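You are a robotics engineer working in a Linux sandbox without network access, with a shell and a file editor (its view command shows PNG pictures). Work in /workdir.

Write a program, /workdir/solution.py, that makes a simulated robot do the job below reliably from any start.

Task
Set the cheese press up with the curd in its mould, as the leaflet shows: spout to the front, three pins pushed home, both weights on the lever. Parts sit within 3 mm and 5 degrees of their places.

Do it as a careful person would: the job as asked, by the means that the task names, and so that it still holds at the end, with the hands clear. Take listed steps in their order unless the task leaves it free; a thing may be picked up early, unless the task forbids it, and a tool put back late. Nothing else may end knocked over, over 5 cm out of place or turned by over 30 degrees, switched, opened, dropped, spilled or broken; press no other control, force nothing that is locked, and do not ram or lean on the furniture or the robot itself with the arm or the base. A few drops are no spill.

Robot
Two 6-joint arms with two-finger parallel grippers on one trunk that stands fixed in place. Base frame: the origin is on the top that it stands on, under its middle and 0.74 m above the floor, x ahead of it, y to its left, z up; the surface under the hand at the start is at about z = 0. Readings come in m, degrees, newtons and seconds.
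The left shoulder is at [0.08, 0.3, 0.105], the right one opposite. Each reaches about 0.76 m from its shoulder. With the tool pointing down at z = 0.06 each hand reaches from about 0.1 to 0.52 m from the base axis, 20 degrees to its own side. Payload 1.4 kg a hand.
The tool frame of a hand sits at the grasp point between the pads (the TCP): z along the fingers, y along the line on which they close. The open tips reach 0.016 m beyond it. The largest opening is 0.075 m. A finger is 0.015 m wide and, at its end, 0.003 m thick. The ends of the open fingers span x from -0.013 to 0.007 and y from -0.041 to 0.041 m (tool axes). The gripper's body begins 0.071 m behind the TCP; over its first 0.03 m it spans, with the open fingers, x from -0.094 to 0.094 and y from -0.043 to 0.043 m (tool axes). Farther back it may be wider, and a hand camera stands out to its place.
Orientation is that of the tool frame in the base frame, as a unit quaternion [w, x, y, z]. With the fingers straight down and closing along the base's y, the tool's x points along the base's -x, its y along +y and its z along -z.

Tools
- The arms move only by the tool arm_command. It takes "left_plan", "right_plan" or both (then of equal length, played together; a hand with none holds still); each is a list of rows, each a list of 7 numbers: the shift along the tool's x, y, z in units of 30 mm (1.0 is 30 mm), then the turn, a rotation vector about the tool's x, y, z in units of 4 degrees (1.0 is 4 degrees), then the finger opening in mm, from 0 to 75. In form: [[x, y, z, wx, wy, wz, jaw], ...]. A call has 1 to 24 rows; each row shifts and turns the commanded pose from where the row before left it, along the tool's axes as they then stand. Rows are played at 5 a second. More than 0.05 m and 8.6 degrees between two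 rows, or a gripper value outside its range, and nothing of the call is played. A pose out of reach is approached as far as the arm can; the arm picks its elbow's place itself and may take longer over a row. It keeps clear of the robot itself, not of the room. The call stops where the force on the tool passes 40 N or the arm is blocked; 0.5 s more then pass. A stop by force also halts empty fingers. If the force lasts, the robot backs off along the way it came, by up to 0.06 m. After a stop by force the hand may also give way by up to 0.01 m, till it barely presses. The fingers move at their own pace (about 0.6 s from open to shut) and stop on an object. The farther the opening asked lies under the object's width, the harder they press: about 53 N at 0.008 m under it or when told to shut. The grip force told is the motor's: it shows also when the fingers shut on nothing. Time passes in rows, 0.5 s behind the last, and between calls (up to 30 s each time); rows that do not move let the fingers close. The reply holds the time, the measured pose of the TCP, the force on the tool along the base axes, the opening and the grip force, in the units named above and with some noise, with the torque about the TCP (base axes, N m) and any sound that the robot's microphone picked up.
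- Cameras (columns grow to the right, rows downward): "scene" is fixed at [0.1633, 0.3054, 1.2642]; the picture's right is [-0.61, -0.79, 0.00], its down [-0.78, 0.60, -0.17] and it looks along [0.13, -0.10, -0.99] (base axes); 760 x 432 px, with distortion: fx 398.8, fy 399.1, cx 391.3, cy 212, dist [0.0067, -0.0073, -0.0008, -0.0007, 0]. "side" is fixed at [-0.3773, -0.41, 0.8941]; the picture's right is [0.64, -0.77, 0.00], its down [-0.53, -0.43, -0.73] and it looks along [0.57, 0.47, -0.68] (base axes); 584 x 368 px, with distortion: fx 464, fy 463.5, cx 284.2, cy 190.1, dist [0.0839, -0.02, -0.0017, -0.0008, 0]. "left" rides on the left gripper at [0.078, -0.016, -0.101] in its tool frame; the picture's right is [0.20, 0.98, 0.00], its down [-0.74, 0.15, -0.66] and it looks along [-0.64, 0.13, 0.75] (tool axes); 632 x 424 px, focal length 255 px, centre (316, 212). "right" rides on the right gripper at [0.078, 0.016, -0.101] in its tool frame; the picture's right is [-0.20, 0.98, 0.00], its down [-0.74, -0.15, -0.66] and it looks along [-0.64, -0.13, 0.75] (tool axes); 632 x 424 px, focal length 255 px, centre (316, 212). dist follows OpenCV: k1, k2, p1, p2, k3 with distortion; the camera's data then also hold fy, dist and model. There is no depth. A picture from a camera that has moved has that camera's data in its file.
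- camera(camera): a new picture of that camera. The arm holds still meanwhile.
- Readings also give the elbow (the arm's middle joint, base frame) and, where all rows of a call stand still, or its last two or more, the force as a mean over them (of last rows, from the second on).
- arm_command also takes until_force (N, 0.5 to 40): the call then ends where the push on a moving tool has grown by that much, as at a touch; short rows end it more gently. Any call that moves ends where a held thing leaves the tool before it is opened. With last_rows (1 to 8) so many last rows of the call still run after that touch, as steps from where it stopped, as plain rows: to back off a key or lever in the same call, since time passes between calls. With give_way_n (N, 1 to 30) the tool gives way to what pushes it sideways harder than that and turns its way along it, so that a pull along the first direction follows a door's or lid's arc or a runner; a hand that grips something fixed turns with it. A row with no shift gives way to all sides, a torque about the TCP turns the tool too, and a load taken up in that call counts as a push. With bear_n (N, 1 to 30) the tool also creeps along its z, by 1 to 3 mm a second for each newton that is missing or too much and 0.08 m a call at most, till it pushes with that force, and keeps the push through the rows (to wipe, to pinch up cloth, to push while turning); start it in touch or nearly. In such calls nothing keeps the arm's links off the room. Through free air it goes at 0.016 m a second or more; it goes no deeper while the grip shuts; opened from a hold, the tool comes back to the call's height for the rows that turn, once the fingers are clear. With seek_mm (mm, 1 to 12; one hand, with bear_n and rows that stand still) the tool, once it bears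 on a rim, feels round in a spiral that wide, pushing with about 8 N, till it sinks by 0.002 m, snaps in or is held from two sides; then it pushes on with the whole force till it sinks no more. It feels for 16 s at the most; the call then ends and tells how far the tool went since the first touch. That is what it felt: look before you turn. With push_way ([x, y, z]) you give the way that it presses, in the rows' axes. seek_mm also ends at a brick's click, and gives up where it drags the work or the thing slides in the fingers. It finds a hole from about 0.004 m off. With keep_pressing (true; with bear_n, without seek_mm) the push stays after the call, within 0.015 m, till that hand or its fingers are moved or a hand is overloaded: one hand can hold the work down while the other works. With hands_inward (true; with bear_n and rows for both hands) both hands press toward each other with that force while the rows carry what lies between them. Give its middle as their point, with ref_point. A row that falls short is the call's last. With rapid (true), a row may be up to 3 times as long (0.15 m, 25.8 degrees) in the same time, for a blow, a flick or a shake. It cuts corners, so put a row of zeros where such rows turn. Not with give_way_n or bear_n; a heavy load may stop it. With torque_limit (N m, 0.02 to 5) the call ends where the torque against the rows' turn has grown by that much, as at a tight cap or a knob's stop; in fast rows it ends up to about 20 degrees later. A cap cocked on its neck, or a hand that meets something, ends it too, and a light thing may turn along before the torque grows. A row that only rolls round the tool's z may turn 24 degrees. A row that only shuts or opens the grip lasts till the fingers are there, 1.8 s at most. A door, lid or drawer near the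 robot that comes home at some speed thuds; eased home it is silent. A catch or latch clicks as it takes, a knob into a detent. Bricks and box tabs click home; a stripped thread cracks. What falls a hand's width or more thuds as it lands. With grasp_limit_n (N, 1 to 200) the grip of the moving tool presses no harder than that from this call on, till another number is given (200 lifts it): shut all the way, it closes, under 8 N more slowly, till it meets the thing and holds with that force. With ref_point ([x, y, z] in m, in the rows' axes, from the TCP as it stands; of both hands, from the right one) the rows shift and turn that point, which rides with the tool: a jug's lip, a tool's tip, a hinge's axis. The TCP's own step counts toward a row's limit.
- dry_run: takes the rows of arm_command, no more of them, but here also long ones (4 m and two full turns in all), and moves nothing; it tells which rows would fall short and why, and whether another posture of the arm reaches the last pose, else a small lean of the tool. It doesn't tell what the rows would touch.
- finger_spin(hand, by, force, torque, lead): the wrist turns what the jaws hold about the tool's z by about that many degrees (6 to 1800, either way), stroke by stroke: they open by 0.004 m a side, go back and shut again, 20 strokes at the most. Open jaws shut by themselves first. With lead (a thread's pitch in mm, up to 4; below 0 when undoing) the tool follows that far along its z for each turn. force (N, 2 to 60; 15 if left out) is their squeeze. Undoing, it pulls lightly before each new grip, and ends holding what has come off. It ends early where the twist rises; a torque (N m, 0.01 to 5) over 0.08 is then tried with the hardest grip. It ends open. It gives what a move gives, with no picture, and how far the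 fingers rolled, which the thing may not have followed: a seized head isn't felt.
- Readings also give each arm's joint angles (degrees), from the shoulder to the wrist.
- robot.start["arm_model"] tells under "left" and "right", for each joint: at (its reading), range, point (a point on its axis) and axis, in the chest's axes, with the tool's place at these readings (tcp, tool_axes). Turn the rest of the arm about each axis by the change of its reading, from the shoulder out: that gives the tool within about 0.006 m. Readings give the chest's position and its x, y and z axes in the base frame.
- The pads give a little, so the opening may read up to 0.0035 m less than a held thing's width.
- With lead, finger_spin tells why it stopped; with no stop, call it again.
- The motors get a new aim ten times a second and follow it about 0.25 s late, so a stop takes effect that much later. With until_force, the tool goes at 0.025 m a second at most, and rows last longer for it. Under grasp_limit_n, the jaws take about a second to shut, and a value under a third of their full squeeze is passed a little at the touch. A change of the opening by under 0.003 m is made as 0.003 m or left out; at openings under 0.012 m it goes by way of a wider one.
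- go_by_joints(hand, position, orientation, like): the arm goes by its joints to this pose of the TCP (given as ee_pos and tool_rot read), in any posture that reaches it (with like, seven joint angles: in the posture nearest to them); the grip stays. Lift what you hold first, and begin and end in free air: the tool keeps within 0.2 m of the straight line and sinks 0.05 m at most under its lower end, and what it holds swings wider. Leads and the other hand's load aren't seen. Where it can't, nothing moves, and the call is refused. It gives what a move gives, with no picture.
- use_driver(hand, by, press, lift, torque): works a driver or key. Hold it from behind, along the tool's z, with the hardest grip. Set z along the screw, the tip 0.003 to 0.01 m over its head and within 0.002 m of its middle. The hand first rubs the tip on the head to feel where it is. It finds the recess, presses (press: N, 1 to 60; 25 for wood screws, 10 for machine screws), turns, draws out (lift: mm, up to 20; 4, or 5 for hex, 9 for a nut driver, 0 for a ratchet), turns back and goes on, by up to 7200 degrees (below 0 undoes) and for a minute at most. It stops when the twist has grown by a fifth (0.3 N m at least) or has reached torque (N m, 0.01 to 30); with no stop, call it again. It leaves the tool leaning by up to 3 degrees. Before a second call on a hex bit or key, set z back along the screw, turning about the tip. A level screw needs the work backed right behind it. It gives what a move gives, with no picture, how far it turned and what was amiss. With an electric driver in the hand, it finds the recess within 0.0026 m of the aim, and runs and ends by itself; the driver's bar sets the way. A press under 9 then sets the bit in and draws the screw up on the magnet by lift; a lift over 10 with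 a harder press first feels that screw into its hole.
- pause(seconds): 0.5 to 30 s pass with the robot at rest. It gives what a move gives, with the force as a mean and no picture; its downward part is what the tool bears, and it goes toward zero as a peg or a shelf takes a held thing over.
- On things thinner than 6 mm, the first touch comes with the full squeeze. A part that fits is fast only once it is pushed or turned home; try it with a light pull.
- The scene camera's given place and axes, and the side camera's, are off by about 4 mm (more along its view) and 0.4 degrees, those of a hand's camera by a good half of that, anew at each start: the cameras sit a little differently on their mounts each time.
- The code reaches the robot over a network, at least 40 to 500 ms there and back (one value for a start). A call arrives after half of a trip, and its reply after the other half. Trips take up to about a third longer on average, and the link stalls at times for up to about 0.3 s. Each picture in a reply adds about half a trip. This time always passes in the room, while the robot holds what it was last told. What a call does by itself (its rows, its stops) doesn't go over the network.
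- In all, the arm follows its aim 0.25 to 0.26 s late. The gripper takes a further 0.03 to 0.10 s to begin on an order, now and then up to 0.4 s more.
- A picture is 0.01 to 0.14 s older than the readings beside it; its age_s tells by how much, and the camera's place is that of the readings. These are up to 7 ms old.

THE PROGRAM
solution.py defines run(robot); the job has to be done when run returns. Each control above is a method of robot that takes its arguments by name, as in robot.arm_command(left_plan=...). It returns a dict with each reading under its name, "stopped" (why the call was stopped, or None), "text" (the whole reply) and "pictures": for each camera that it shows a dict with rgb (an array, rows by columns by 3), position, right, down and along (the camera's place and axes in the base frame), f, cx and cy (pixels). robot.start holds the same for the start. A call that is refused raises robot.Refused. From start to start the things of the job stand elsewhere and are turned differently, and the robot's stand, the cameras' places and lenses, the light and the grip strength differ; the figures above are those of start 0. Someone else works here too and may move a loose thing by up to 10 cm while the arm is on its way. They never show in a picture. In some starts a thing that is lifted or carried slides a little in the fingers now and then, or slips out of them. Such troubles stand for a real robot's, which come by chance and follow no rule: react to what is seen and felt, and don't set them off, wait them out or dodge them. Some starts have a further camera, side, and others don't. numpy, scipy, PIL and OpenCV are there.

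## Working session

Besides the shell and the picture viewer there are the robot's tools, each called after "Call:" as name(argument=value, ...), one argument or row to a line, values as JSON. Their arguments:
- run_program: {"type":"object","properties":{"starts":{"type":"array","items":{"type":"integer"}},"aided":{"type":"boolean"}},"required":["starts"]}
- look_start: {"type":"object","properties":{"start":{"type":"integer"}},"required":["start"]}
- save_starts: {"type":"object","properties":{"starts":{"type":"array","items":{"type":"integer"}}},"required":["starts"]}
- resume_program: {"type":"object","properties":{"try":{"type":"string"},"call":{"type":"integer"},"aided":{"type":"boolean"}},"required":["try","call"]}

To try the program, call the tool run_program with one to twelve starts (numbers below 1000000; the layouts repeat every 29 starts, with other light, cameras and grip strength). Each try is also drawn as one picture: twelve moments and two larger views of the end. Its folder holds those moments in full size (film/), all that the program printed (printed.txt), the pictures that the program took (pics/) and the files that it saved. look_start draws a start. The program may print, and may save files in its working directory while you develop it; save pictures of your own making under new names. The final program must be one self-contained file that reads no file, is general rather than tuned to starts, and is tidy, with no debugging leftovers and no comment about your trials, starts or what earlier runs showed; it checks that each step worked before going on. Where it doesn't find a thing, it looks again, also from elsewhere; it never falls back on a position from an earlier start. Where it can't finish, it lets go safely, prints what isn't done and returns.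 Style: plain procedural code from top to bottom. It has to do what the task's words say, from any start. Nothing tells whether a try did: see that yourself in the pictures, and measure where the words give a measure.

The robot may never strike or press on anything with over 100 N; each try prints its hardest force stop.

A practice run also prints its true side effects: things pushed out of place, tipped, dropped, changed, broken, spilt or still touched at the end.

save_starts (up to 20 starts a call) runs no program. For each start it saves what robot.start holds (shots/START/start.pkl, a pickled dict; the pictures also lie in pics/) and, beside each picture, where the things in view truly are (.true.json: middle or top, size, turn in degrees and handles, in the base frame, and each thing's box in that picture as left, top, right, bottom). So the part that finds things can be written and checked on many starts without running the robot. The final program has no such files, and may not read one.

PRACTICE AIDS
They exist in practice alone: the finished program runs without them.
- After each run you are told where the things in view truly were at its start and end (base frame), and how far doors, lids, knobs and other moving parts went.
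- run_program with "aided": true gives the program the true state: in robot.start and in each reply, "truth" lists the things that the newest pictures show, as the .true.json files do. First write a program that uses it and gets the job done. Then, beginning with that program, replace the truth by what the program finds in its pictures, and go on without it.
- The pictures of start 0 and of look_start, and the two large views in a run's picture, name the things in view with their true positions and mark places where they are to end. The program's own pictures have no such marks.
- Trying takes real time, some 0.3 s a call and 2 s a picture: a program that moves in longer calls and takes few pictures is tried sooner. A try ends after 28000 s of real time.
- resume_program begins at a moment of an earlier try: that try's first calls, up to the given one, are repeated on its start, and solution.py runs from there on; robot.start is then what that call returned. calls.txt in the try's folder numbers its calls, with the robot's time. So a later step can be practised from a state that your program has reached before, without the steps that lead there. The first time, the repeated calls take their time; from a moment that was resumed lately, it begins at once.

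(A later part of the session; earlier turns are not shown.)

```bash
cd /workdir; cat s/a_geom.py s/b_shape.py s/c_parts.py
```

```text
"""Sets up the cheese press: tray, mould, curd, follower, beam, two pins, plunger, lever, third pin, two weights.

Things are found by fitting their outlines to the pictures. The arms' readings are calibrated against the press,
which stands fixed, and every part is measured again in the hand before it goes into its place.
Lengths are in metres and poses are 4 x 4 matrices, unless a name or a note says otherwise.
"""
import cv2
import numpy as np
from scipy.spatial import ConvexHull
from scipy.spatial.transform import Rotation

# ---------------------------------------------------------------- poses

MM = 0.001
UP = np.array([0.0, 0.0, 1.0])


def unit(v):
    v = np.asarray(v, float)
    return v / np.maximum(np.linalg.norm(v, axis=-1, keepdims=True), 1e-12)


def pose(p=(0, 0, 0), R=None):
    p = np.asarray(p, float)
    T = np.zeros(p.shape[:-1] + (4, 4)) + np.eye(4)
    T[..., :3, 3] = p
    if R is not None:
        T[..., :3, :3] = R
    return T


def at(x, y, z):
    """A shift given in millimetres."""
    return pose(np.array([x, y, z]) * MM)


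def hinge(axis, degrees, p=(0, 0, 0)):
    a = np.radians(degrees)
    i, j = (axis + 1) % 3, (axis + 2) % 3
    T = np.zeros(np.shape(a) + (4, 4)) + pose(p)
    T[..., i, i] = T[..., j, j] = np.cos(a)
    T[..., j, i] = np.sin(a)
    T[..., i, j] = -np.sin(a)
    return T


def rx(degrees):
    return hinge(0, degrees)


def ry(degrees):
    return hinge(1, degrees)


def rz(degrees):
    return hinge(2, degrees)


def inv(T):
    return np.linalg.inv(T)


def place(T, X):
    """Points X carried by the pose, or by each of the poses, T."""
    X = np.asarray(X, float)
    return X @ np.swapaxes(T[..., :3, :3], -1, -2) + (T[..., None, :3, 3] if X.ndim > 1 else T[..., :3, 3])


def rotvec(T):
    return Rotation.from_matrix(T[..., :3, :3]).as_rotvec()


def nudged(T, twist, about=None):
    """T shifted by twist[:3] and turned by twist[3:] about a point, by default its own origin."""
    about = T[:3, 3] if about is None else about
    Q = Rotation.from_rotvec(twist[3:]).as_matrix()
    return pose(about + twist[:3] + Q @ (T[:3, 3] - about), Q @ T[:3, :3])


def offset(A, B):
    """The twist that takes B to A."""
    return np.r_[A[:3, 3] - B[:3, 3], rotvec(A @ inv(B))]


def apart(A, B):
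    """Distance and angle (degrees) between two poses."""
    d = offset(A, B)
    return np.linalg.norm(d[:3]), np.degrees(np.linalg.norm(d[3:]))


def loose(mm, degrees):
    """One-sigma twists of a pose that is uncertain in all ways."""
    return np.diag(np.r_[np.broadcast_to(mm, 3) * MM, np.radians(np.broadcast_to(degrees, 3))])


# ---------------------------------------------------------------- shapes (sizes in millimetres)
# A shape holds edge points for the cameras, convex solids that hide what is behind them,
# and blocks (upright boxes with rounded corners) that the arms keep clear of.

ANY, WOOD, RED, GREEN, BLACK, PALE, METAL = range(7)
OUTLINE, CREASE, FLANK = range(3)


def shape(edges=(), solids=(), blocks=()):
    return {'edges': np.vstack([np.zeros((0, 15))] + list(edges)), 'solids': list(solids), 'blocks': list(blocks)}


def join(*shapes):
    return shape([s['edges'] for s in shapes], [b for s in shapes for b in s['solids']], [b for s in shapes for b in s['blocks']])


def shifted(form, T):
    E = form['edges'].copy()
    E[:, 0:3] = place(T, E[:, 0:3])
    for k in (3, 6, 9):
        E[:, k:k + 3] = E[:, k:k + 3] @ T[:3, :3].T
    return shape([E], [b @ inv(T) for b in form['solids']], [(T @ B, half, r) for B, half, r in form['blocks']])


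def edge_points(P, along, face1, face2, radius, sort, stuff):
    """Rows of point, direction, the two faces' normals, rounding, sort of edge and material."""
    E = np.zeros((len(P), 15))
    E[:, 0:3], E[:, 3:6], E[:, 6:9], E[:, 9:12] = P * MM, along, face1, face2
    E[:, 12], E[:, 13], E[:, 14] = radius * MM, sort, stuff
    if sort != FLANK:
        E[:, 0:3] -= radius * MM * (E[:, 6:9] + E[:, 9:12]) / (1 + np.sum(E[:, 6:9] * E[:, 9:12], 1))[:, None]
    return E


def spaced(length, step, least=2):
    n = int(np.clip(round(length / step), least, 40))
    return (np.arange(n) + 1.0) / (n + 1)


def line(a, b, face1, face2, stuff, sort=CREASE, radius=0.0):
    a, b = np.array(a, float), np.array(b, float)
    return shape([edge_points(a + spaced(np.linalg.norm(b - a), 4)[:, None] * (b - a), unit(b - a), face1, face2, radius, sort, stuff)])


def solid(corners):
    return np.unique(ConvexHull(np.array(corners) * MM).equations.round(7), axis=0)


def block(x0, x1, y0, y1, z0, z1, radius=0.0):
    low, high = np.array([x0, y0, z0]), np.array([x1, y1, z1])
    return shape(blocks=[(at(*(low + high) / 2), np.abs(high - low) / 2 * MM, radius * MM)])


def hull(corners, stuff, sort=OUTLINE, radius=0.0):
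    corners = np.array(corners, float)
    H = ConvexHull(corners)
    lines = []
    for i, (triangle, neighbours) in enumerate(zip(H.simplices, H.neighbors)):
        for k, j in enumerate(neighbours):
            if j > i and H.equations[i, :3] @ H.equations[j, :3] < 0.99999:
                lines.append(line(*corners[np.delete(triangle, k)], H.equations[i, :3], H.equations[j, :3], stuff, sort, radius))
    return join(*lines, shape(solids=[solid(corners)]))


def slab(x0, x1, y0, y1, z):
    return [(x, y, z) for x in (x0, x1) for y in (y0, y1)]


def box(x0, x1, y0, y1, z0, z1, stuff, sort=OUTLINE, radius=0.0):
    return join(hull(slab(x0, x1, y0, y1, z0) + slab(x0, x1, y0, y1, z1), stuff, sort, radius), block(x0, x1, y0, y1, z0, z1))


def circle(n):
    a = (np.arange(n) + 0.5) * 2 * np.pi / n
    return np.c_[np.cos(a), np.sin(a), 0 * a]


def rim(r, z, up, out, stuff, sort=CREASE, radius=0.0, flare=0.0):
    """A round edge between a level face (looking up or down) and a wall (looking out or in)."""
    e = circle(int(np.clip(2.4 * r, 12, 72)))
    return shape([edge_points(e * r + z * UP, np.cross(UP, e), up * UP, unit(out * e - flare * UP), radius, sort, stuff)])


def drum(r, z0, z1, stuff, sort=CREASE, radius=0.0, r0=None):
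    r0 = r if r0 is None else r0
    s, flare = spaced(z1 - z0 - 2 * radius, 3), (r - r0) / (z1 - z0)
    axis = np.outer(z0 + radius + s * (z1 - z0 - 2 * radius), UP)
    flanks = [edge_points(axis, way * UP, 0, 0, r0 + s * (r - r0), FLANK, stuff) for way in (1, -1)]
    body = solid(np.vstack([circle(16) * r0 + z0 * UP, circle(16) * r + z1 * UP]))
    return join(rim(r, z1, 1, 1, stuff, sort, radius, flare), rim(r0, z0, -1, 1, stuff, OUTLINE, radius, flare),
                shape(flanks, [body]), block(-r, r, -r, r, z0, z1, r))


def cross_hole(half_width, y, z, r):
    return join(*[shifted(rim(r, half_width, 1, -1, WOOD), at(0, y, z) @ ry(turn)) for turn in (90, -90)])


# ---------------------------------------------------------------- the things of the job (sizes in millimetres)

POST_Y, BASE_TOP, SHOULDER, LOW_HOLE, HIGH_HOLE = 100.2, 21.7, 140.0, 152.3, 205.6
PIVOT_Y, PIVOT_Z, PEG_Y, PEG_SEAT = 113.6, 12.2, -121.9, 14.2
DOWN = pose(R=np.diag([-1.0, 1.0, -1.0]))


def press_shape():
    S = [box(-67, 67, -139.6, 139.6, 0, BASE_TOP, WOOD, radius=2), cross_hole(12.5, POST_Y, HIGH_HOLE, 4.1)]
    for s in (1, -1):
        S += [box(-22.6, 22.6, s * POST_Y - 17.7, s * POST_Y + 17.7, 17, SHOULDER, WOOD, radius=1.5), cross_hole(12.5, s * POST_Y, LOW_HOLE, 4.1),
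              hull(slab(7.6 * s, 12.5 * s, 88.4, 112, 138) + slab(7.6 * s, 12.5 * s, 88.4, 112, 222.3) + slab(7.6 * s, 10.7 * s, 90.2, 110.2, 225), WOOD)]
        for u in (1, -1):
            S += [shifted(drum(3.9, 20, 30.5, WOOD), at(42.9 * u, 42.9 * s, 0)), shifted(rim(3.5, 22.8, 1, 1, ANY), at(54.1 * u, 127.3 * s, 0))]
    return join(*S, hull(slab(-12.5, 12.5, -112, -88.4, 138) + slab(-12.5, 12.5, -112, -88.4, 170.5) + slab(-10.7, 10.7, -110.2, -90.2, 173.2), WOOD),
                shape(solids=[solid(slab(-12.5, 12.5, 87, 113.4, 138) + slab(-12.5, 12.5, 87, 113.4, 191))]),
                block(-12.5, 12.5, -112, -88.4, 138, 173.2), block(-12.5, 12.5, 88.4, 112, 138, 225))


def tray_shape():
    wall = dict(drum(56, 0, 18, METAL, r0=53), solids=[])
    return join(wall, rim(36.2, 5, 1, 1, ANY), rim(33.4, 5, 1, -1, ANY), shifted(drum(6.5, 56, 82, METAL, OUTLINE), at(0, 0, 10.2) @ ry(-90)))


def beam_shape():
    S = [box(-23, 23, -130, 130, 0, 24, WOOD, CREASE)]
    for z, up in ((24, 1), (0, -1)):
        S.append(rim(8.1, z, up, -1, WOOD))
        side = line((12.7, -12.7, z), (12.7, 12.7, z), up * UP, (-1, 0, 0), WOOD)
        S += [shifted(side, at(0, y, 0) @ rz(turn)) for y in (POST_Y, -POST_Y) for turn in (0, 90, 180, 270)]
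    return join(*S, cross_hole(23, POST_Y, 12, 5.2), cross_hole(23, -POST_Y, 12, 5.2))


def lever_shape():
    body = hull([(x, y, z) for x in (-7.1, 7.1) for y, z in ((136, 0), (136, 25), (36, 25), (-136, 9), (-136, 0))], WOOD, CREASE)
    peg = join(drum(3.3, 13, 55, ANY, OUTLINE), drum(12, 11, PEG_SEAT, ANY, OUTLINE))
    return join(body, cross_hole(7.1, PIVOT_Y, PIVOT_Z, 4.1), shifted(peg, at(0, PEG_Y, 0)),
                block(-7.1, 7.1, -10, 136, 0, 25), block(-7.1, 7.1, -70, -10, 0, 21), block(-7.1, 7.1, -136, -70, 0, 15))


def pinches(spots, z, width, leans, frame=np.eye(4), floor=3.0, cost=0.0, best_lean=20):
    """Grips at these spots along the frame's x: closing along its y, leaning about that, with the tips above the floor.
    Each is the tool's pose, the width between the pads and a cost."""
    out = []
    for x in spots:
        for lean in leans:
            c, s = np.cos(np.radians(lean)), np.sin(np.radians(lean))
            height = max(z, floor + 5 * c + max(7 * s, -6 * s))
            out.append((frame @ at(x, 0, height) @ ry(-lean) @ DOWN @ at(0, 0, -11), width, cost + (x / 130) ** 2 + ((lean - best_lean) / 110) ** 2))
    return out


def flat_pinches(spots, thickness):
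    """Grips on a long part's top and bottom faces, with the tool level. They can be taken only in the air."""
    return [grip for y in spots for side in (90, -90) for roll in (90, -90)
            for grip in pinches([0], -2, thickness, range(-45, 46, 15), at(0, y, thickness / 2) @ rz(side) @ rx(roll), -99, (y / 200) ** 2, 0)]


def filling(form):
    """Balls (x, y, z, radius) that fill a shape's blocks."""
    balls = []
    for B, half, corner in form['blocks']:
        r = min(half.min(), 12 * MM)
        steps = [np.linspace(r - h, h - r, int(np.ceil((h - r) / max(r, 7 * MM) * 1.1)) + 1) for h in half]
        P = np.stack(np.meshgrid(*steps), -1).reshape(-1, 3)
        if corner:
            P[:, :2] *= np.minimum(1, (corner - r) / np.maximum(np.linalg.norm(P[:, :2], axis=1), 1e-9))[:, None]
        balls.append(np.c_[place(B, P), np.full(len(P), 1.15 * r)])
    return np.vstack(balls)


def kind(form, turns=(0,), grips=(), squeeze=200, rest=np.eye(4)):
    """A sort of thing: its shape, the turns that leave it the same, its grips and how hard it may be squeezed (N)."""
    poses, widths, costs = (np.array([grip[k] for grip in grips], float) for k in range(3))
    return {'shape': form, 'balls': filling(form), 'turns': rz(np.array(turns, float)), 'rest': rest,
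            'grips': poses, 'widths': widths, 'costs': costs, 'squeeze': squeeze}


def catalogue():
    round_, leans = range(0, 360, 15), range(-40, 51, 5)
    by_rim = [grip for a in range(0, 360, 15) if abs(a - 90) > 20 for turn in (0, 180)
              for grip in pinches([0], 0, 2, range(-10, 41, 10), rz(a) @ at(0, 52.6, 0) @ rx(-9.5) @ rz(turn), 5)]
    by_head = [grip for turn in (0, 180) for grip in pinches([0], 0, 16, leans, at(-25, 0, 0) @ rz(turn), -5.5)]
    beam_grips = pinches(range(-90, 91, 15), 10, 46, leans, rz(90), 4) + flat_pinches((-50, -25, 25, 50), 24)
    lever_grips = [grip for turn in (90, -90) for grip in pinches(range(-75, 76, 15), 11, 14.2, leans, rz(turn), 3)] + flat_pinches((50, 62), 25)
    pin = join(box(-39, -11.5, -8, 8, -8, 8, RED, radius=2), shifted(drum(4, -13, 39, WOOD, OUTLINE, 1), ry(90)))
    return {
        'press': kind(press_shape()),
        'tray': kind(tray_shape(), grips=by_rim),
        'mould': kind(join(drum(33, 0, 78, PALE, OUTLINE), rim(29.7, 78, 1, -1, PALE)), round_, pinches([0], 52, 66, range(-10, 46, 5)), 20),
        'curd': kind(drum(29, 0, 58, PALE, OUTLINE, 4.5), round_, pinches([0], 43, 58, range(0, 41, 5)), 4),
        'follower': kind(join(drum(29, 0, 10.7, GREEN), drum(13.6, 9, 34, GREEN)), round_, pinches([0], 24, 27.2, range(-10, 46, 5))),
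        'beam': kind(beam_shape(), (0, 180), beam_grips),
        'pin': kind(pin, grips=by_head, rest=at(0, 0, 8)),
        'plunger': kind(join(drum(20, 60.3, 74, WOOD), drum(7.6, 0, 62, WOOD, OUTLINE)), round_, pinches([0], 63, 40, range(-10, 56, 5), floor=56)),
        'lever': kind(lever_shape(), grips=lever_grips),
        'weight': kind(join(drum(26, 0, 17, BLACK, OUTLINE), rim(4.7, 17, 1, -1, BLACK)), round_, pinches([0], 0, 52, range(-10, 51, 5), floor=2.5)),
        'plunger stand': kind(box(-28, 28, -28, 28, 0, 26, WOOD), (0, 90, 180, 270)),
        'curd stand': kind(drum(40, 0, 6, PALE, OUTLINE), round_),
    }


def leaflet_step(name, sort, seat, entries, way=UP, onto=None, stop=0.0, push=0.0):
    """A part goes to its seat on the press, or on the part of an earlier step. It comes from the given way and meets
    openings at the entries (mm before the seat). It is let go at the stop, after a push of so many millimetres."""
    return {'name': name, 'kind': sort, 'seat': seat, 'entries': entries, 'way': np.array(way, float), 'onto': onto, 'stop': stop, 'push': push}


KINDS = catalogue()
FRONT = (-1, 0, 0)
LEAFLET = [
    leaflet_step('tray', 'tray', at(0, 0, BASE_TOP), (9,)),
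    leaflet_step('mould', 'mould', at(0, 0, 1.5), (4,), onto='tray'),
    leaflet_step('curd', 'curd', at(0, 0, 0), (78,), onto='mould', stop=46),
    leaflet_step('follower', 'follower', at(0, 0, 58), (20,), onto='mould', stop=2),
    leaflet_step('beam', 'beam', at(0, 0, SHOULDER), (85, 33)),
    leaflet_step('left pin', 'pin', at(-11.5, POST_Y, LOW_HOLE), (50.5, 40), FRONT, push=6),
    leaflet_step('right pin', 'pin', at(-11.5, -POST_Y, LOW_HOLE), (50.5, 40), FRONT, push=6),
    leaflet_step('plunger', 'plunger', at(0, 0, 115.2), (49,)),
    leaflet_step('lever', 'lever', at(0, POST_Y - PIVOT_Y, HIGH_HOLE - PIVOT_Z), (34,), (0, -1, 0)),
    leaflet_step('lever pin', 'pin', at(-1, POST_Y, HIGH_HOLE), (50.5, 45), FRONT, push=6),
    leaflet_step('first weight', 'weight', at(0, PEG_Y, PEG_SEAT), (41,), onto='lever', stop=3),
    leaflet_step('second weight', 'weight', at(0, PEG_Y, PEG_SEAT + 17), (24,), onto='lever', stop=3),
]
```

```bash
cd /workdir; cat s/d_vision.py s/e_arm.py s/f_plan.py
```

```text
# ---------------------------------------------------------------- fitting shapes to pictures

def make_view(picture):
    U, _, V = np.linalg.svd(np.array([picture['right'], picture['down'], picture['along']], float).T)
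    smooth = cv2.GaussianBlur(picture['rgb'].astype(np.float32) / 255, (0, 0), 0.6)
    return {'T': pose(picture['position'], U @ V), 'f': np.array([picture['f'], picture.get('fy', picture['f'])]),
            'c': np.array([picture['cx'], picture['cy']]) - 0.5, 'dist': np.array(picture.get('dist', np.zeros(5))),
            'lab': cv2.cvtColor(smooth, cv2.COLOR_RGB2Lab), 'fingers': []}


def pixels(view, Y):
    """Where points, given in the camera's own frame, show in its picture."""
    z = np.maximum(Y[..., 2], 1e-3)
    x, y = Y[..., 0] / z, Y[..., 1] / z
    if view['dist'].any():
        k1, k2, p1, p2, k3 = view['dist']
        r = np.minimum(x * x + y * y, 2.0)
        d = 1 + r * (k1 + r * (k2 + r * k3))
        x, y = x * d + 2 * p1 * x * y + p2 * (r + 2 * x * x), y * d + p1 * (r + 2 * y * y) + 2 * p2 * x * y
    return np.stack([x, y], -1) * view['f'] + view['c']


def hidden(eye, X, solids):
    out, D = np.zeros(len(X), bool), X - eye
    for planes in solids:
        b = D @ planes[:, :3].T
        b[np.abs(b) < 1e-9] = 1e-9
        t = -(planes[:, :3] @ eye + planes[:, 3] + 0.6 * MM) / b
        out |= np.where(b < 0, t, 0).max(1).clip(0) < np.where(b > 0, t, 1).min(1).clip(None, 1)
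    return out


def contour(E, eye):
    """The edge points as the eye sees them, their outward normals, and which are outline and which a crease."""
    along, ray = E[:, 3:6], E[:, 0:3] - eye
    across = ray - along * np.sum(ray * along, -1, keepdims=True)
    distance = np.linalg.norm(across, axis=-1, keepdims=True)
    u, mean = across / distance, E[:, 6:9] + E[:, 9:12]
    out = np.cross(along, u)
    out *= np.where(np.sum(out * mean, -1, keepdims=True) < 0, -1, 1)
    k = np.minimum(E[:, 12:13] / distance, 0.9)
    out = out * np.sqrt(1 - k * k) - u * k
    face1, face2 = np.sum(E[:, 6:9] * u, -1), np.sum(E[:, 9:12] * u, -1)
    outline = (E[:, 13] == FLANK) | (face1 * face2 < 0)
    crease = (E[:, 13] == CREASE) & (face1 < -0.15) & (face2 < -0.15)
    return E[:, 0:3] + E[:, 12:13] * np.where(crease[..., None], unit(mean), out), out, outline, crease


def soft(x):
    return np.clip(0.5 + x, 0, 1)


def likeness(lab, stuff):
    """How well colours suit materials, from 0 to 1."""
    L, a, b = lab[..., 0], lab[..., 1], lab[..., 2]
    return np.select([stuff == WOOD, stuff == RED, stuff == GREEN, stuff == BLACK, stuff == PALE],
                     [soft((b - 4 - 0.06 * L) / 5) * soft((1.3 * b + 4 - a) / 6), soft((a - 14) / 8) * soft((a - 0.9 * b) / 6), soft((-a - 10) / 6),
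                      soft((32 - L) / 10) * soft((b + 12) / 6) * soft((8 - b) / 6), soft((L - 30) / 15) * soft((b + 12) / 6)], 1.0)


def probe(view, camera, form, blockers, reach):
    """Colour profiles across each visible edge point of the shape, reach pixels to either side."""
    E, eye, back = form['edges'], camera[:3, 3], inv(camera)
    X, out, outline, crease = contour(E, eye)
    Y = place(back, X)
    uv, size = pixels(view, Y), view['lab'].shape[1::-1]
    seen = np.flatnonzero((outline | crease) & (Y[:, 2] > 0.02 + 0.002 * reach) & (uv > 4).all(1) & (uv < np.subtract(size, 5)).all(1))
    lift = outline * (0.4 * MM + 0.42 * E[:, 12] * (E[:, 13] != FLANK))
    seen = seen[~hidden(eye, X[seen] + out[seen] * lift[seen, None], form['solids'])]
    seen = seen[~hidden(eye, X[seen], blockers)]
    if len(seen) < 3:
        return None
    X, uv, stuff = X[seen], uv[seen], E[seen, 14:15]
    slopes = np.stack([pixels(view, Y[seen] + 1e-5 * back[:3, k]) - uv for k in range(3)], -1) / 1e-5
    along = unit(np.einsum('nij,nj->ni', slopes, E[seen, 3:6]))
    normal = np.c_[-along[:, 1], along[:, 0]]
    normal *= np.where(np.einsum('ni,nij,nj->n', normal, slopes, out[seen]) < 0, -1, 1)[:, None]
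    d = np.arange(-2 * reach - 5, 2 * reach + 6) * 0.5
    grids = [(uv[:, None] + d[:, None] * normal[:, None] + s * along[:, None]).astype(np.float32) for s in (-1, 0, 1)]
    profile = sum(cv2.remap(view['lab'], g, None, cv2.INTER_CUBIC, borderMode=cv2.BORDER_REPLICATE) for g in grids) / 3
    step = np.linalg.norm((profile[:, 7:-3] - profile[:, 3:-7]) * (0.7, 1, 1), axis=2)
    like = np.maximum(likeness(profile[:, 1:-9], stuff), likeness(profile[:, 9:-1], stuff) * ~outline[seen, None])
    return {'X': X, 'uv': uv, 'slope': np.einsum('ni,nij->nj', normal, slopes), 'step': step, 'like': like, 'd': d[5:-5]}


def nearest_edges(found, expected, width):
    """For each profile, the place and the strength of the best edge near the expected place."""
    g = found['step']
    mid = g[:, 1:-1]
    where = found['d'][1:-1] + 0.25 * (g[:, :-2] - g[:, 2:]) / np.minimum(g[:, :-2] - 2 * mid + g[:, 2:], -1e-6)
    power = mid / (mid + 10) * found['like'][:, 1:-1] * ((mid >= g[:, :-2]) & (mid > g[:, 2:]) & (mid > 3))
    best = np.arange(len(g)), np.argmax(power / (1 + ((where - expected[:, None]) / width) ** 2), 1)
    return where[best], power[best]


def rough_step(found, J):
    """The step that brings most edge points onto edges, by a random search that narrows down."""
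    rng = np.random.default_rng(0)
    pick = rng.permutation(len(J))[:260]
    J, g, like = J[pick], found['step'][pick], found['like'][pick]
    n, k = g.shape[1], J.shape[1]
    power = np.zeros(g.shape, np.float32)
    power[:, 1:-1] = (np.maximum(g - 2, 0) / (g + 8) * like)[:, 1:-1] * ((g[:, 1:-1] >= g[:, :-2]) & (g[:, 1:-1] > g[:, 2:]))
    root = np.linalg.cholesky(inv(J.T @ J / len(J) + np.eye(k)))
    width = max(1.5, np.sqrt(np.mean(np.sum(J * J, 1))) / 4)
    tried = np.vstack([np.zeros(k), rng.normal(size=(1500, k))])
    while True:
        S = power.copy()
        for s in range(1, min(int(3 * width), n - 1) + 1):
            fade = np.float32(np.exp(-0.28 * (s / width) ** 2))
            S[:, s:] = np.maximum(S[:, s:], power[:, :-s] * fade)
            S[:, :-s] = np.maximum(S[:, :-s], power[:, s:] * fade)
        S[:, 0] = S[:, -1] = 0
        cells = np.clip(np.rint(2 * tried @ J.T).astype(int) + n // 2, 0, n - 1) + np.arange(len(J)) * n
        best = tried[np.argsort(0.004 * np.sum(tried ** 2, 1) - S.ravel()[cells].mean(1))[:30]]
        if width <= 1:
            return best[0]
        tried = np.vstack([best, best[rng.integers(0, 30, 600)] + rng.normal(size=(600, k)) @ root.T * width * 0.45])
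        width *= 0.75


def align(views, form, blockers, about, basis, reaches):
    """The rigid move of a shape that fits it to the pictures. The basis holds its one-sigma twists about a point."""
    k = basis.shape[1]
    z = np.zeros(k)
    for reach in reaches:
        move = nudged(np.eye(4), basis @ z, about)
        back = inv(move)
        probes = [probe(view, back @ view['T'], form, [planes @ move for planes in blockers + view['fingers']], reach) for view in views]
        probes = [p for p in probes if p]
        if not probes:
            return {'move': np.eye(4), 'share': 0.0, 'count': 0, 'visible': 0, 'info': np.eye(k)}
        found = dict({key: np.concatenate([p[key] for p in probes]) for key in ('X', 'slope', 'step', 'like')}, d=probes[0]['d'])
        J = np.c_[found['slope'] @ back[:3, :3], np.cross(found['X'] - about, found['slope']) @ back[:3, :3]] @ basis
        step = rough_step(found, J) if reach > 6 else np.zeros(k)
        for width in (2.0, 1.2, 0.8, 0.8) if reach > 3 else (1.0, 0.7, 0.6, 0.6):
            where, power = nearest_edges(found, J @ step, 1.5 * width)
            miss = where - J @ step
            weight = 2 * power / (1 + (miss / width) ** 2) ** 2
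            info = (J.T * weight) @ J + np.eye(k)
            step = step + np.linalg.solve(info, J.T @ (weight * miss) - z - step)
        z = z + step
    good = (np.abs(miss) < 1) & (power > 0.15)
    return {'move': nudged(np.eye(4), basis @ z, about), 'share': good.mean(), 'count': good.sum(), 'visible': len(good), 'info': info}


def finger_shape(gap):
    """The two fingers at this opening (mm) and the gripper's body, in the tool frame."""
    tip = [(6.1, 0, 14.3), (6.1, 2.55, 14.3), (-5.8, 0, 14.8), (-5.8, 2.55, 14.8)]
    knee = [(7, 0, -13), (7, 6.65, -13), (-26.6, 0, -13), (-26.6, 3, -13)]
    root = [(7, 2.4, -45.8), (7, 20.3, -45.8), (-56.8, 2.4, -45.8), (-56.8, 12, -45.8)]
    foot = [(7, 3, -68), (7, 25, -68), (7, 25, -54), (-90, 3, -68), (-90, 18, -68)]
    parts = [shape(solids=[solid(slab(-94, 6, -45, 45, -66) + slab(-94, 6, -45, 45, -200))])]
    for s in (1, -1):
        for k, corners in enumerate((tip + knee, knee + root, root + foot)):
            part = hull((np.array(corners) + (0, gap / 2, 0)) * (1, s, 1), BLACK)
            upright = np.abs(part['edges'][:, 5]) > 0.5
            parts.append(dict(part, edges=part['edges'][(k < 2) & (upright | (part['edges'][:, 2] > 0.01))]))
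    return join(*parts)


# ---------------------------------------------------------------- the arms' kinematics and their errors
# An arm's calibration: six joint offsets (degrees), the shift (mm) and tilt (degrees) of its stand,
# four joints' sag under gravity (degrees per N m), and the shift and turn of its camera on the gripper.

SIDE = {'left': 1, 'right': -1}
LOWEST = np.array([-148.0, -88, 2, -88, 2, -118])
HIGHEST = np.array([173.0, 118, 175, 88, 178, 118])
CAL_MEAN = np.r_[np.zeros(10), -0.8, 0.07, 0.08, 0.25, 0.3, np.zeros(6)]
CAL_SIGMA = np.r_[1, 1, 1.5, 3.5, 1.5, 3, 12, 6, 5, 0.5, 0.5, 0.05, 0.1, 0.15, 0.3, 0.6, 0.6, 0.6, 0.25, 0.25, 0.25]
MASSES = ((1, 1.5, (0, 0, 0.13, 1)), (2, 1.0, (0.12, 0, 0.05, 1)), (3, 0.45, (0.03, 0, -0.05, 1)), (4, 0.4, (0, 0, -0.02, 1)), (5, 0.8, (0, 0, -0.08, 1)))


def link_frames(hand, q):
    """The frames of the six links and of the tool, as the readings tell them."""
    s = SIDE[hand]
    F = [hinge(2, -s * q[..., 0], (0.06, 0.3 * s, 0.105))]
    for T in (hinge(1, q[..., 1], (0.02, 0, 0)), hinge(1, q[..., 2] - 90, (0, 0, 0.264)), hinge(1, q[..., 3] - 90, (0.245, 0, 0.06)),
              hinge(0, s * (q[..., 4] - 90), (0, 0, -0.074)), hinge(2, s * q[..., 5]), pose((-0.044, 0, -0.1662)) @ DOWN):
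        F.append(F[-1] @ T)
    return F


def solve_joints(hand, T):
    s, x, z = SIDE[hand], T[..., :3, 0], T[..., :3, 2]
    wrist = T[..., :3, 3] - 0.044 * x - 0.1662 * z - (0.06, 0.3 * s, 0.105)
    bearing = np.arctan2(wrist[..., 1], wrist[..., 0])
    c, n = np.cos(bearing), np.sin(bearing)
    pitch = np.arctan2(z[..., 0] * c + z[..., 1] * n, -z[..., 2])
    r = np.hypot(wrist[..., 0], wrist[..., 1]) - 0.02 - 0.074 * np.sin(pitch)
    h = wrist[..., 2] + 0.074 * np.cos(pitch)
    upper, fore = 0.264, np.hypot(0.245, 0.06)
    k = (r * r + h * h - upper ** 2 - fore ** 2) / (2 * upper * fore)
    bend = np.arccos(np.where(np.abs(k) < 0.995, k, np.nan))
    shoulder = np.arctan2(r, h) - np.arctan2(fore * np.sin(bend), upper + fore * k)
    elbow = bend + np.arctan2(0.06, 0.245)
    back = -np.stack([c * np.cos(pitch), n * np.cos(pitch), np.sin(pitch)], -1)
    roll = np.arctan2(np.sum(np.cross(back, x) * z, -1), np.sum(back * x, -1))
    swing = np.arcsin(np.clip(z[..., 1] * c - z[..., 0] * n, -1, 1))
    return np.degrees(np.stack([-s * bearing, shoulder, elbow, np.pi - pitch - shoulder - elbow, np.pi / 2 + s * swing, -s * roll], -1))


def joint_room(q):
    """Degrees left to the nearest joint limit, the elbow's full stretch and the wrist's gimbal lock included."""
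    room = np.minimum(q - LOWEST, HIGHEST - q)
    room[..., 2] = np.minimum(room[..., 2], (q[..., 2] - 28) / 2)
    room[..., 4] -= 20
    return np.nan_to_num(room.min(-1), nan=-99.0)


def joint_errors(hand, q, cal):
    F, out = link_frames(hand, q), np.zeros(q.shape) + cal[:6]
    for j in range(1, 5):
        axis = F[j][..., :3, 1] if j < 4 else SIDE[hand] * F[j][..., :3, 0]
        moment = sum(9.81 * mass * ((F[k] @ np.array(middle))[..., :3] - F[j][..., :3, 3]) for k, mass, middle in MASSES if k >= j)
        out[..., j] += cal[10 + j] * (moment[..., 0] * axis[..., 1] - moment[..., 1] * axis[..., 0])
    return out


def stand(cal):
    return at(*cal[6:9]) @ rx(cal[9]) @ ry(cal[10])


def true_frames(arm, q, cal=None):
    cal = arm['cal'] if cal is None else cal
    B = stand(cal)
    return [B @ F for F in link_frames(arm['hand'], q + joint_errors(arm['hand'], q, cal))]


def joints_for(arm, T):
    """The joint readings at which the tool truly stands at T."""
    q = solve_joints(arm['hand'], inv(stand(arm['cal'])) @ T)
    return q - joint_errors(arm['hand'], q - arm['cal'][:6], arm['cal'])


def mount(arm, cal=None):
    cal = arm['cal'] if cal is None else cal
    return nudged(arm['mount'], np.r_[cal[15:18] * MM, np.radians(cal[18:21])], np.zeros(3))


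def tool(arm):
    return true_frames(arm, arm['q'])[6]


def twists(A, B, about):
    D = A @ inv(B)
    return np.concatenate([(D[..., :3, :3] @ about[..., None])[..., 0] + D[..., :3, 3] - about, rotvec(D)], -1)


def camera_slopes(arm, q, about):
    """The hand camera's poses, and how they move with each figure of the calibration."""
    now = true_frames(arm, q)[6] @ mount(arm)
    tried = arm['cal'] + 0.01 * np.eye(len(CAL_MEAN))
    return now, np.stack([twists(true_frames(arm, q, cal)[6] @ mount(arm, cal), now, about) / 0.01 for cal in tried], -1)


def recalibrate(arm):
    """Fits the calibration to the arm's sights of the press. The newest counts most, as the arm works near it."""
    q, seen, about, info = (np.array(column) for column in zip(*arm['sights']))
    floor = np.repeat(loose(0.7, 0.15)[None] ** 2, len(q), 0)
    floor[-1] = loose(0.1, 0.03) ** 2
    weight = inv(inv(info + 1e-3 * np.eye(6)) + floor)
    for turn in range(3):
        now, J = camera_slopes(arm, q, about)
        miss = twists(seen, now, about)
        trust = 1 / (1 + turn * np.einsum('ni,nij,nj->n', miss, weight, miss) / 60)
        trust[-1] = 1
        JW = np.einsum('nik,nij,n->nkj', J, weight, trust)
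        H = np.einsum('nkj,njl->kl', JW, J) + np.diag(CAL_SIGMA ** -2.0)
        arm['cal'] = arm['cal'] + np.linalg.solve(H, np.einsum('nkj,nj->k', JW, miss) + (CAL_MEAN - arm['cal']) / CAL_SIGMA ** 2)
    arm['spread'] = inv(H)


# ---------------------------------------------------------------- keeping clear of things

FINGER_BALLS = MM * np.array([(x, r + splay, z, r) for z, r, splay, far, n in (
    (14.5, 1.5, 0, -6, 3), (8, 2, 0, -11, 3), (1, 2.4, 0, -16, 3), (-7, 2.9, 0, -22, 4), (-16, 3.7, 0, -30, 4), (-26, 5.8, 0, -40, 4),
    (-38, 8, 1, -52, 4), (-50, 10, 2, -66, 4), (-62, 11, 2, -90, 5)) for x in np.linspace(7 - r, far + r, n)])
PLATE_BALLS = MM * np.array([(x, y, -81, 11) for x in np.linspace(-84, -4, 5) for y in (-33, -11, 11, 33) if abs(y) > 20 or x in (-84, -4)])
LINK_BALLS = ((1, (0, 0, 0.12), (0, 0, 0.264), 3, 0.05), (2, (0.04, 0, 0.05), (0.245, 0, 0.06), 6, 0.037), (3, (0.065, 0, -0.07), (0.065, 0, -0.07), 1, 0.04),
              (6, (-0.044, 0, -0.11), (-0.044, 0, -0.2), 4, 0.034))
FINGERS, LINKS, FAR = 2 * len(FINGER_BALLS), sum(n for *_, n, _ in LINK_BALLS), 0.04


def arm_balls(arm, q, jaw, load=None):
    """Centres and radii of balls that cover the arm, fingers first, for each set of joint readings."""
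    F, s = true_frames(arm, q), SIDE[arm['hand']]
    gap = np.zeros(q.shape[:-1] + (1, 3))
    gap[..., 0, 1] = jaw * MM / 2
    finger = FINGER_BALLS[:, :3] + gap
    camera = MM * np.array([(86, -16 * s, -110, 19)] + [(x, -0.2 * x * s, -112, 8) for x in (0, 16, 32, 48, 62)])
    rigid = np.vstack([PLATE_BALLS, camera] + ([] if load is None else [load]))
    P = [place(F[6], finger), place(F[6], finger * (1, -1, 1)), place(F[6], rigid[:, :3])]
    P += [place(F[k], np.linspace(a, b, n)) for k, a, b, n, _ in LINK_BALLS]
    return np.concatenate(P, -2), np.concatenate([FINGER_BALLS[:, 3]] * 2 + [rigid[:, 3]] + [[r] * n for *_, n, r in LINK_BALLS])


def distances(P, r, blocks):
    """How far each ball is from the nearest block, up to FAR."""
    flat = P.reshape(-1, 3)
    radii = np.broadcast_to(r, P.shape[:-1]).ravel()
    reach = radii + FAR
    out = np.full(len(flat), FAR)
    for B, half, corner in blocks:
        extent = np.abs(B[:3, :3]) @ half
        near = np.flatnonzero(np.abs(flat[:, 1] - B[1, 3]) < extent[1] + reach)
        near = near[(np.abs(flat[near] - B[:3, 3]) < extent + reach[near, None]).all(1)]
        Q = np.abs((flat[near] - B[:3, 3]) @ B[:3, :3]) - half + (corner, corner, 0)
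        side = np.hypot(np.maximum(Q[:, 0], 0), np.maximum(Q[:, 1], 0)) + np.minimum(Q[:, :2].max(1), 0) - corner
        d = np.hypot(np.maximum(side, 0), np.maximum(Q[:, 2], 0)) + np.minimum(np.maximum(side, Q[:, 2]), 0)
        out[near] = np.minimum(out[near], d - radii[near])
    return out.reshape(P.shape[:-1])


def clearance(arm, q, jaw, blocks, load=None):
    """The arm's least distance from the blocks, the table and its own shoulder. The fingertips are given some grace."""
    P, r = arm_balls(arm, q, jaw, load)
    y = 300 * SIDE[arm['hand']]
    d = np.minimum(distances(P, r, blocks), P[..., 2] - r)
    d[..., :-LINKS] = np.minimum(d[..., :-LINKS], distances(P[..., :-LINKS, :], r[:-LINKS], block(0, 120, y - 60, y + 60, 0, 165, 60)['blocks']))
    return (d + np.maximum(9 * MM - 1.4 * r, 0) * (np.arange(len(r)) < FINGERS)).min(-1)


def obstacles(job, without=()):
    blocks = list(job['fixtures'])
    for thing in job['things']:
        if thing['T'] is not None and thing['state'] != 'held' and not any(thing is other for other in without):
            blocks += [(thing['T'] @ B, half, r) for B, half, r in KINDS[thing['kind']]['shape']['blocks']]
    return blocks


def ease(arm, T, jaw, blocks):
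    """How easily the arm takes paths of tool poses: 1 is ample, below 0 is not at all."""
    q = joints_for(arm, T)
    reach = np.minimum(joint_room(q).min(-1) / 10, 1)
    room, able = np.zeros(reach.shape), reach > 0
    if able.any():
        room[able] = np.minimum((clearance(arm, q[able], np.broadcast_to(jaw, able.shape)[able][:, None], blocks).min(-1) - 3 * MM) / (12 * MM), 1)
    twist = np.nan_to_num(((q[..., 0, 4] - 90) / 250) ** 2 + (q[..., 0, 5] / 400) ** 2)
    return np.where(able & (room > 0), 0.6 * np.minimum(reach, room) + 0.2 * (reach + room) * (1 - twist), -1)


def other(job, arm):
    return job['arms']['right' if arm['hand'] == 'left' else 'left']


def arm_blocks(arm):
    """Blocks that cover an arm and what it holds."""
    P, r = arm_balls(arm, arm['q'], arm['gap'])
    n = len(FINGER_BALLS)
    spots = [(P[i], r[i] + 15 * MM) for i in np.r_[1, 14, 22, 26, 30, 33, n + np.array([1, 14, 22, 26, 30, 33]), len(r) - 20, len(r) - 17, len(r) - 14:len(r)]]
    blocks = [(pose(p), np.full(3, radius), radius) for p, radius in spots]
    if arm['holds']:
        blocks += [(tool(arm) @ arm['grip'] @ B, half, corner) for B, half, corner in KINDS[arm['holds']['kind']]['shape']['blocks']]
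    return blocks


def carried(arm):
    """Balls of the held thing in the tool frame."""
    if not arm['holds']:
        return None
    balls = KINDS[arm['holds']['kind']]['balls']
    return np.c_[place(arm['grip'], balls[:, :3]), balls[:, 3]]


def route(job, arm, goal):
    """Joint readings that lead to the goal clear of everything, or None. Only near its ends may the way be tight."""
    blocks, load = obstacles(job) + arm_blocks(other(job, arm)), carried(arm)
    jaw = arm['gap'] if arm['holds'] else max(arm['gap'], arm['jaw'])
    ends = np.array([arm['q'], goal])
    at_ends = clearance(arm, ends, jaw, blocks, load)
    steepest = max(np.cos(np.radians(115)), true_frames(arm, ends)[6][:, 2, 2].max())

    def free(a, b):
        """How many of the steps from a to b are free, as a share."""
        q = np.linspace(a, b, int(np.abs((b - a) * (1, 1, 1, 0.6, 0.6, 0.6)).max() / 1.5) + 2)
        needed = np.minimum((at_ends - 2 * MM + 0.9 * MM * np.abs(q[:, None] - ends).max(2)).min(1), 25 * MM)
        good = (clearance(arm, q, jaw, blocks, load) >= needed) & (true_frames(arm, q)[6][:, 2, 2] <= steepest + 0.05)
        return 1.0 if good.all() else max(np.argmin(good) - 2, 0) / len(q)

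    rng = np.random.default_rng(1)
    trees = [[[ends[0]]], [[ends[1]]]]
    path = list(ends) if free(*ends) == 1 else None
    for i in range(500):
        if path:
            break
        spread = rng.uniform(0.1, 1) * min(15 + i, 45)
        aim = ends[0] + np.clip(rng.uniform(-0.3, 1.3), 0, 1) * (ends[1] - ends[0]) + spread * (rng.normal(size=6) * 0.7 - (0, 0.5, 0.2, 0, 0, 0))
        aim = np.clip(aim, LOWEST + (4, 4, 35, 4, 25, 4), HIGHEST - 4)
        grown = []
        for tree in trees[::1 if i % 2 else -1]:
            branch = min(tree, key=lambda b: np.abs(b[-1] - aim).sum())
            share = free(branch[-1], aim)
            if share > 0:
                aim = branch[-1] + share * (aim - branch[-1])
                tree.append(branch + [aim])
                grown.append(share)
        if len(grown) == 2 and grown[1] == 1:
            path = trees[0][-1] + trees[1][-1][-2::-1]
    if path is None:
        return None
    for _ in range(25 if len(path) > 2 else 0):
        i, j = np.sort(rng.integers(0, len(path) - 1, 2))
        a, b = (path[k] + rng.uniform() * (path[k + 1] - path[k]) for k in (i, j))
        if i < j and free(a, b) == 1:
            path = path[:i + 1] + [a, b] + path[j + 1:]
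```

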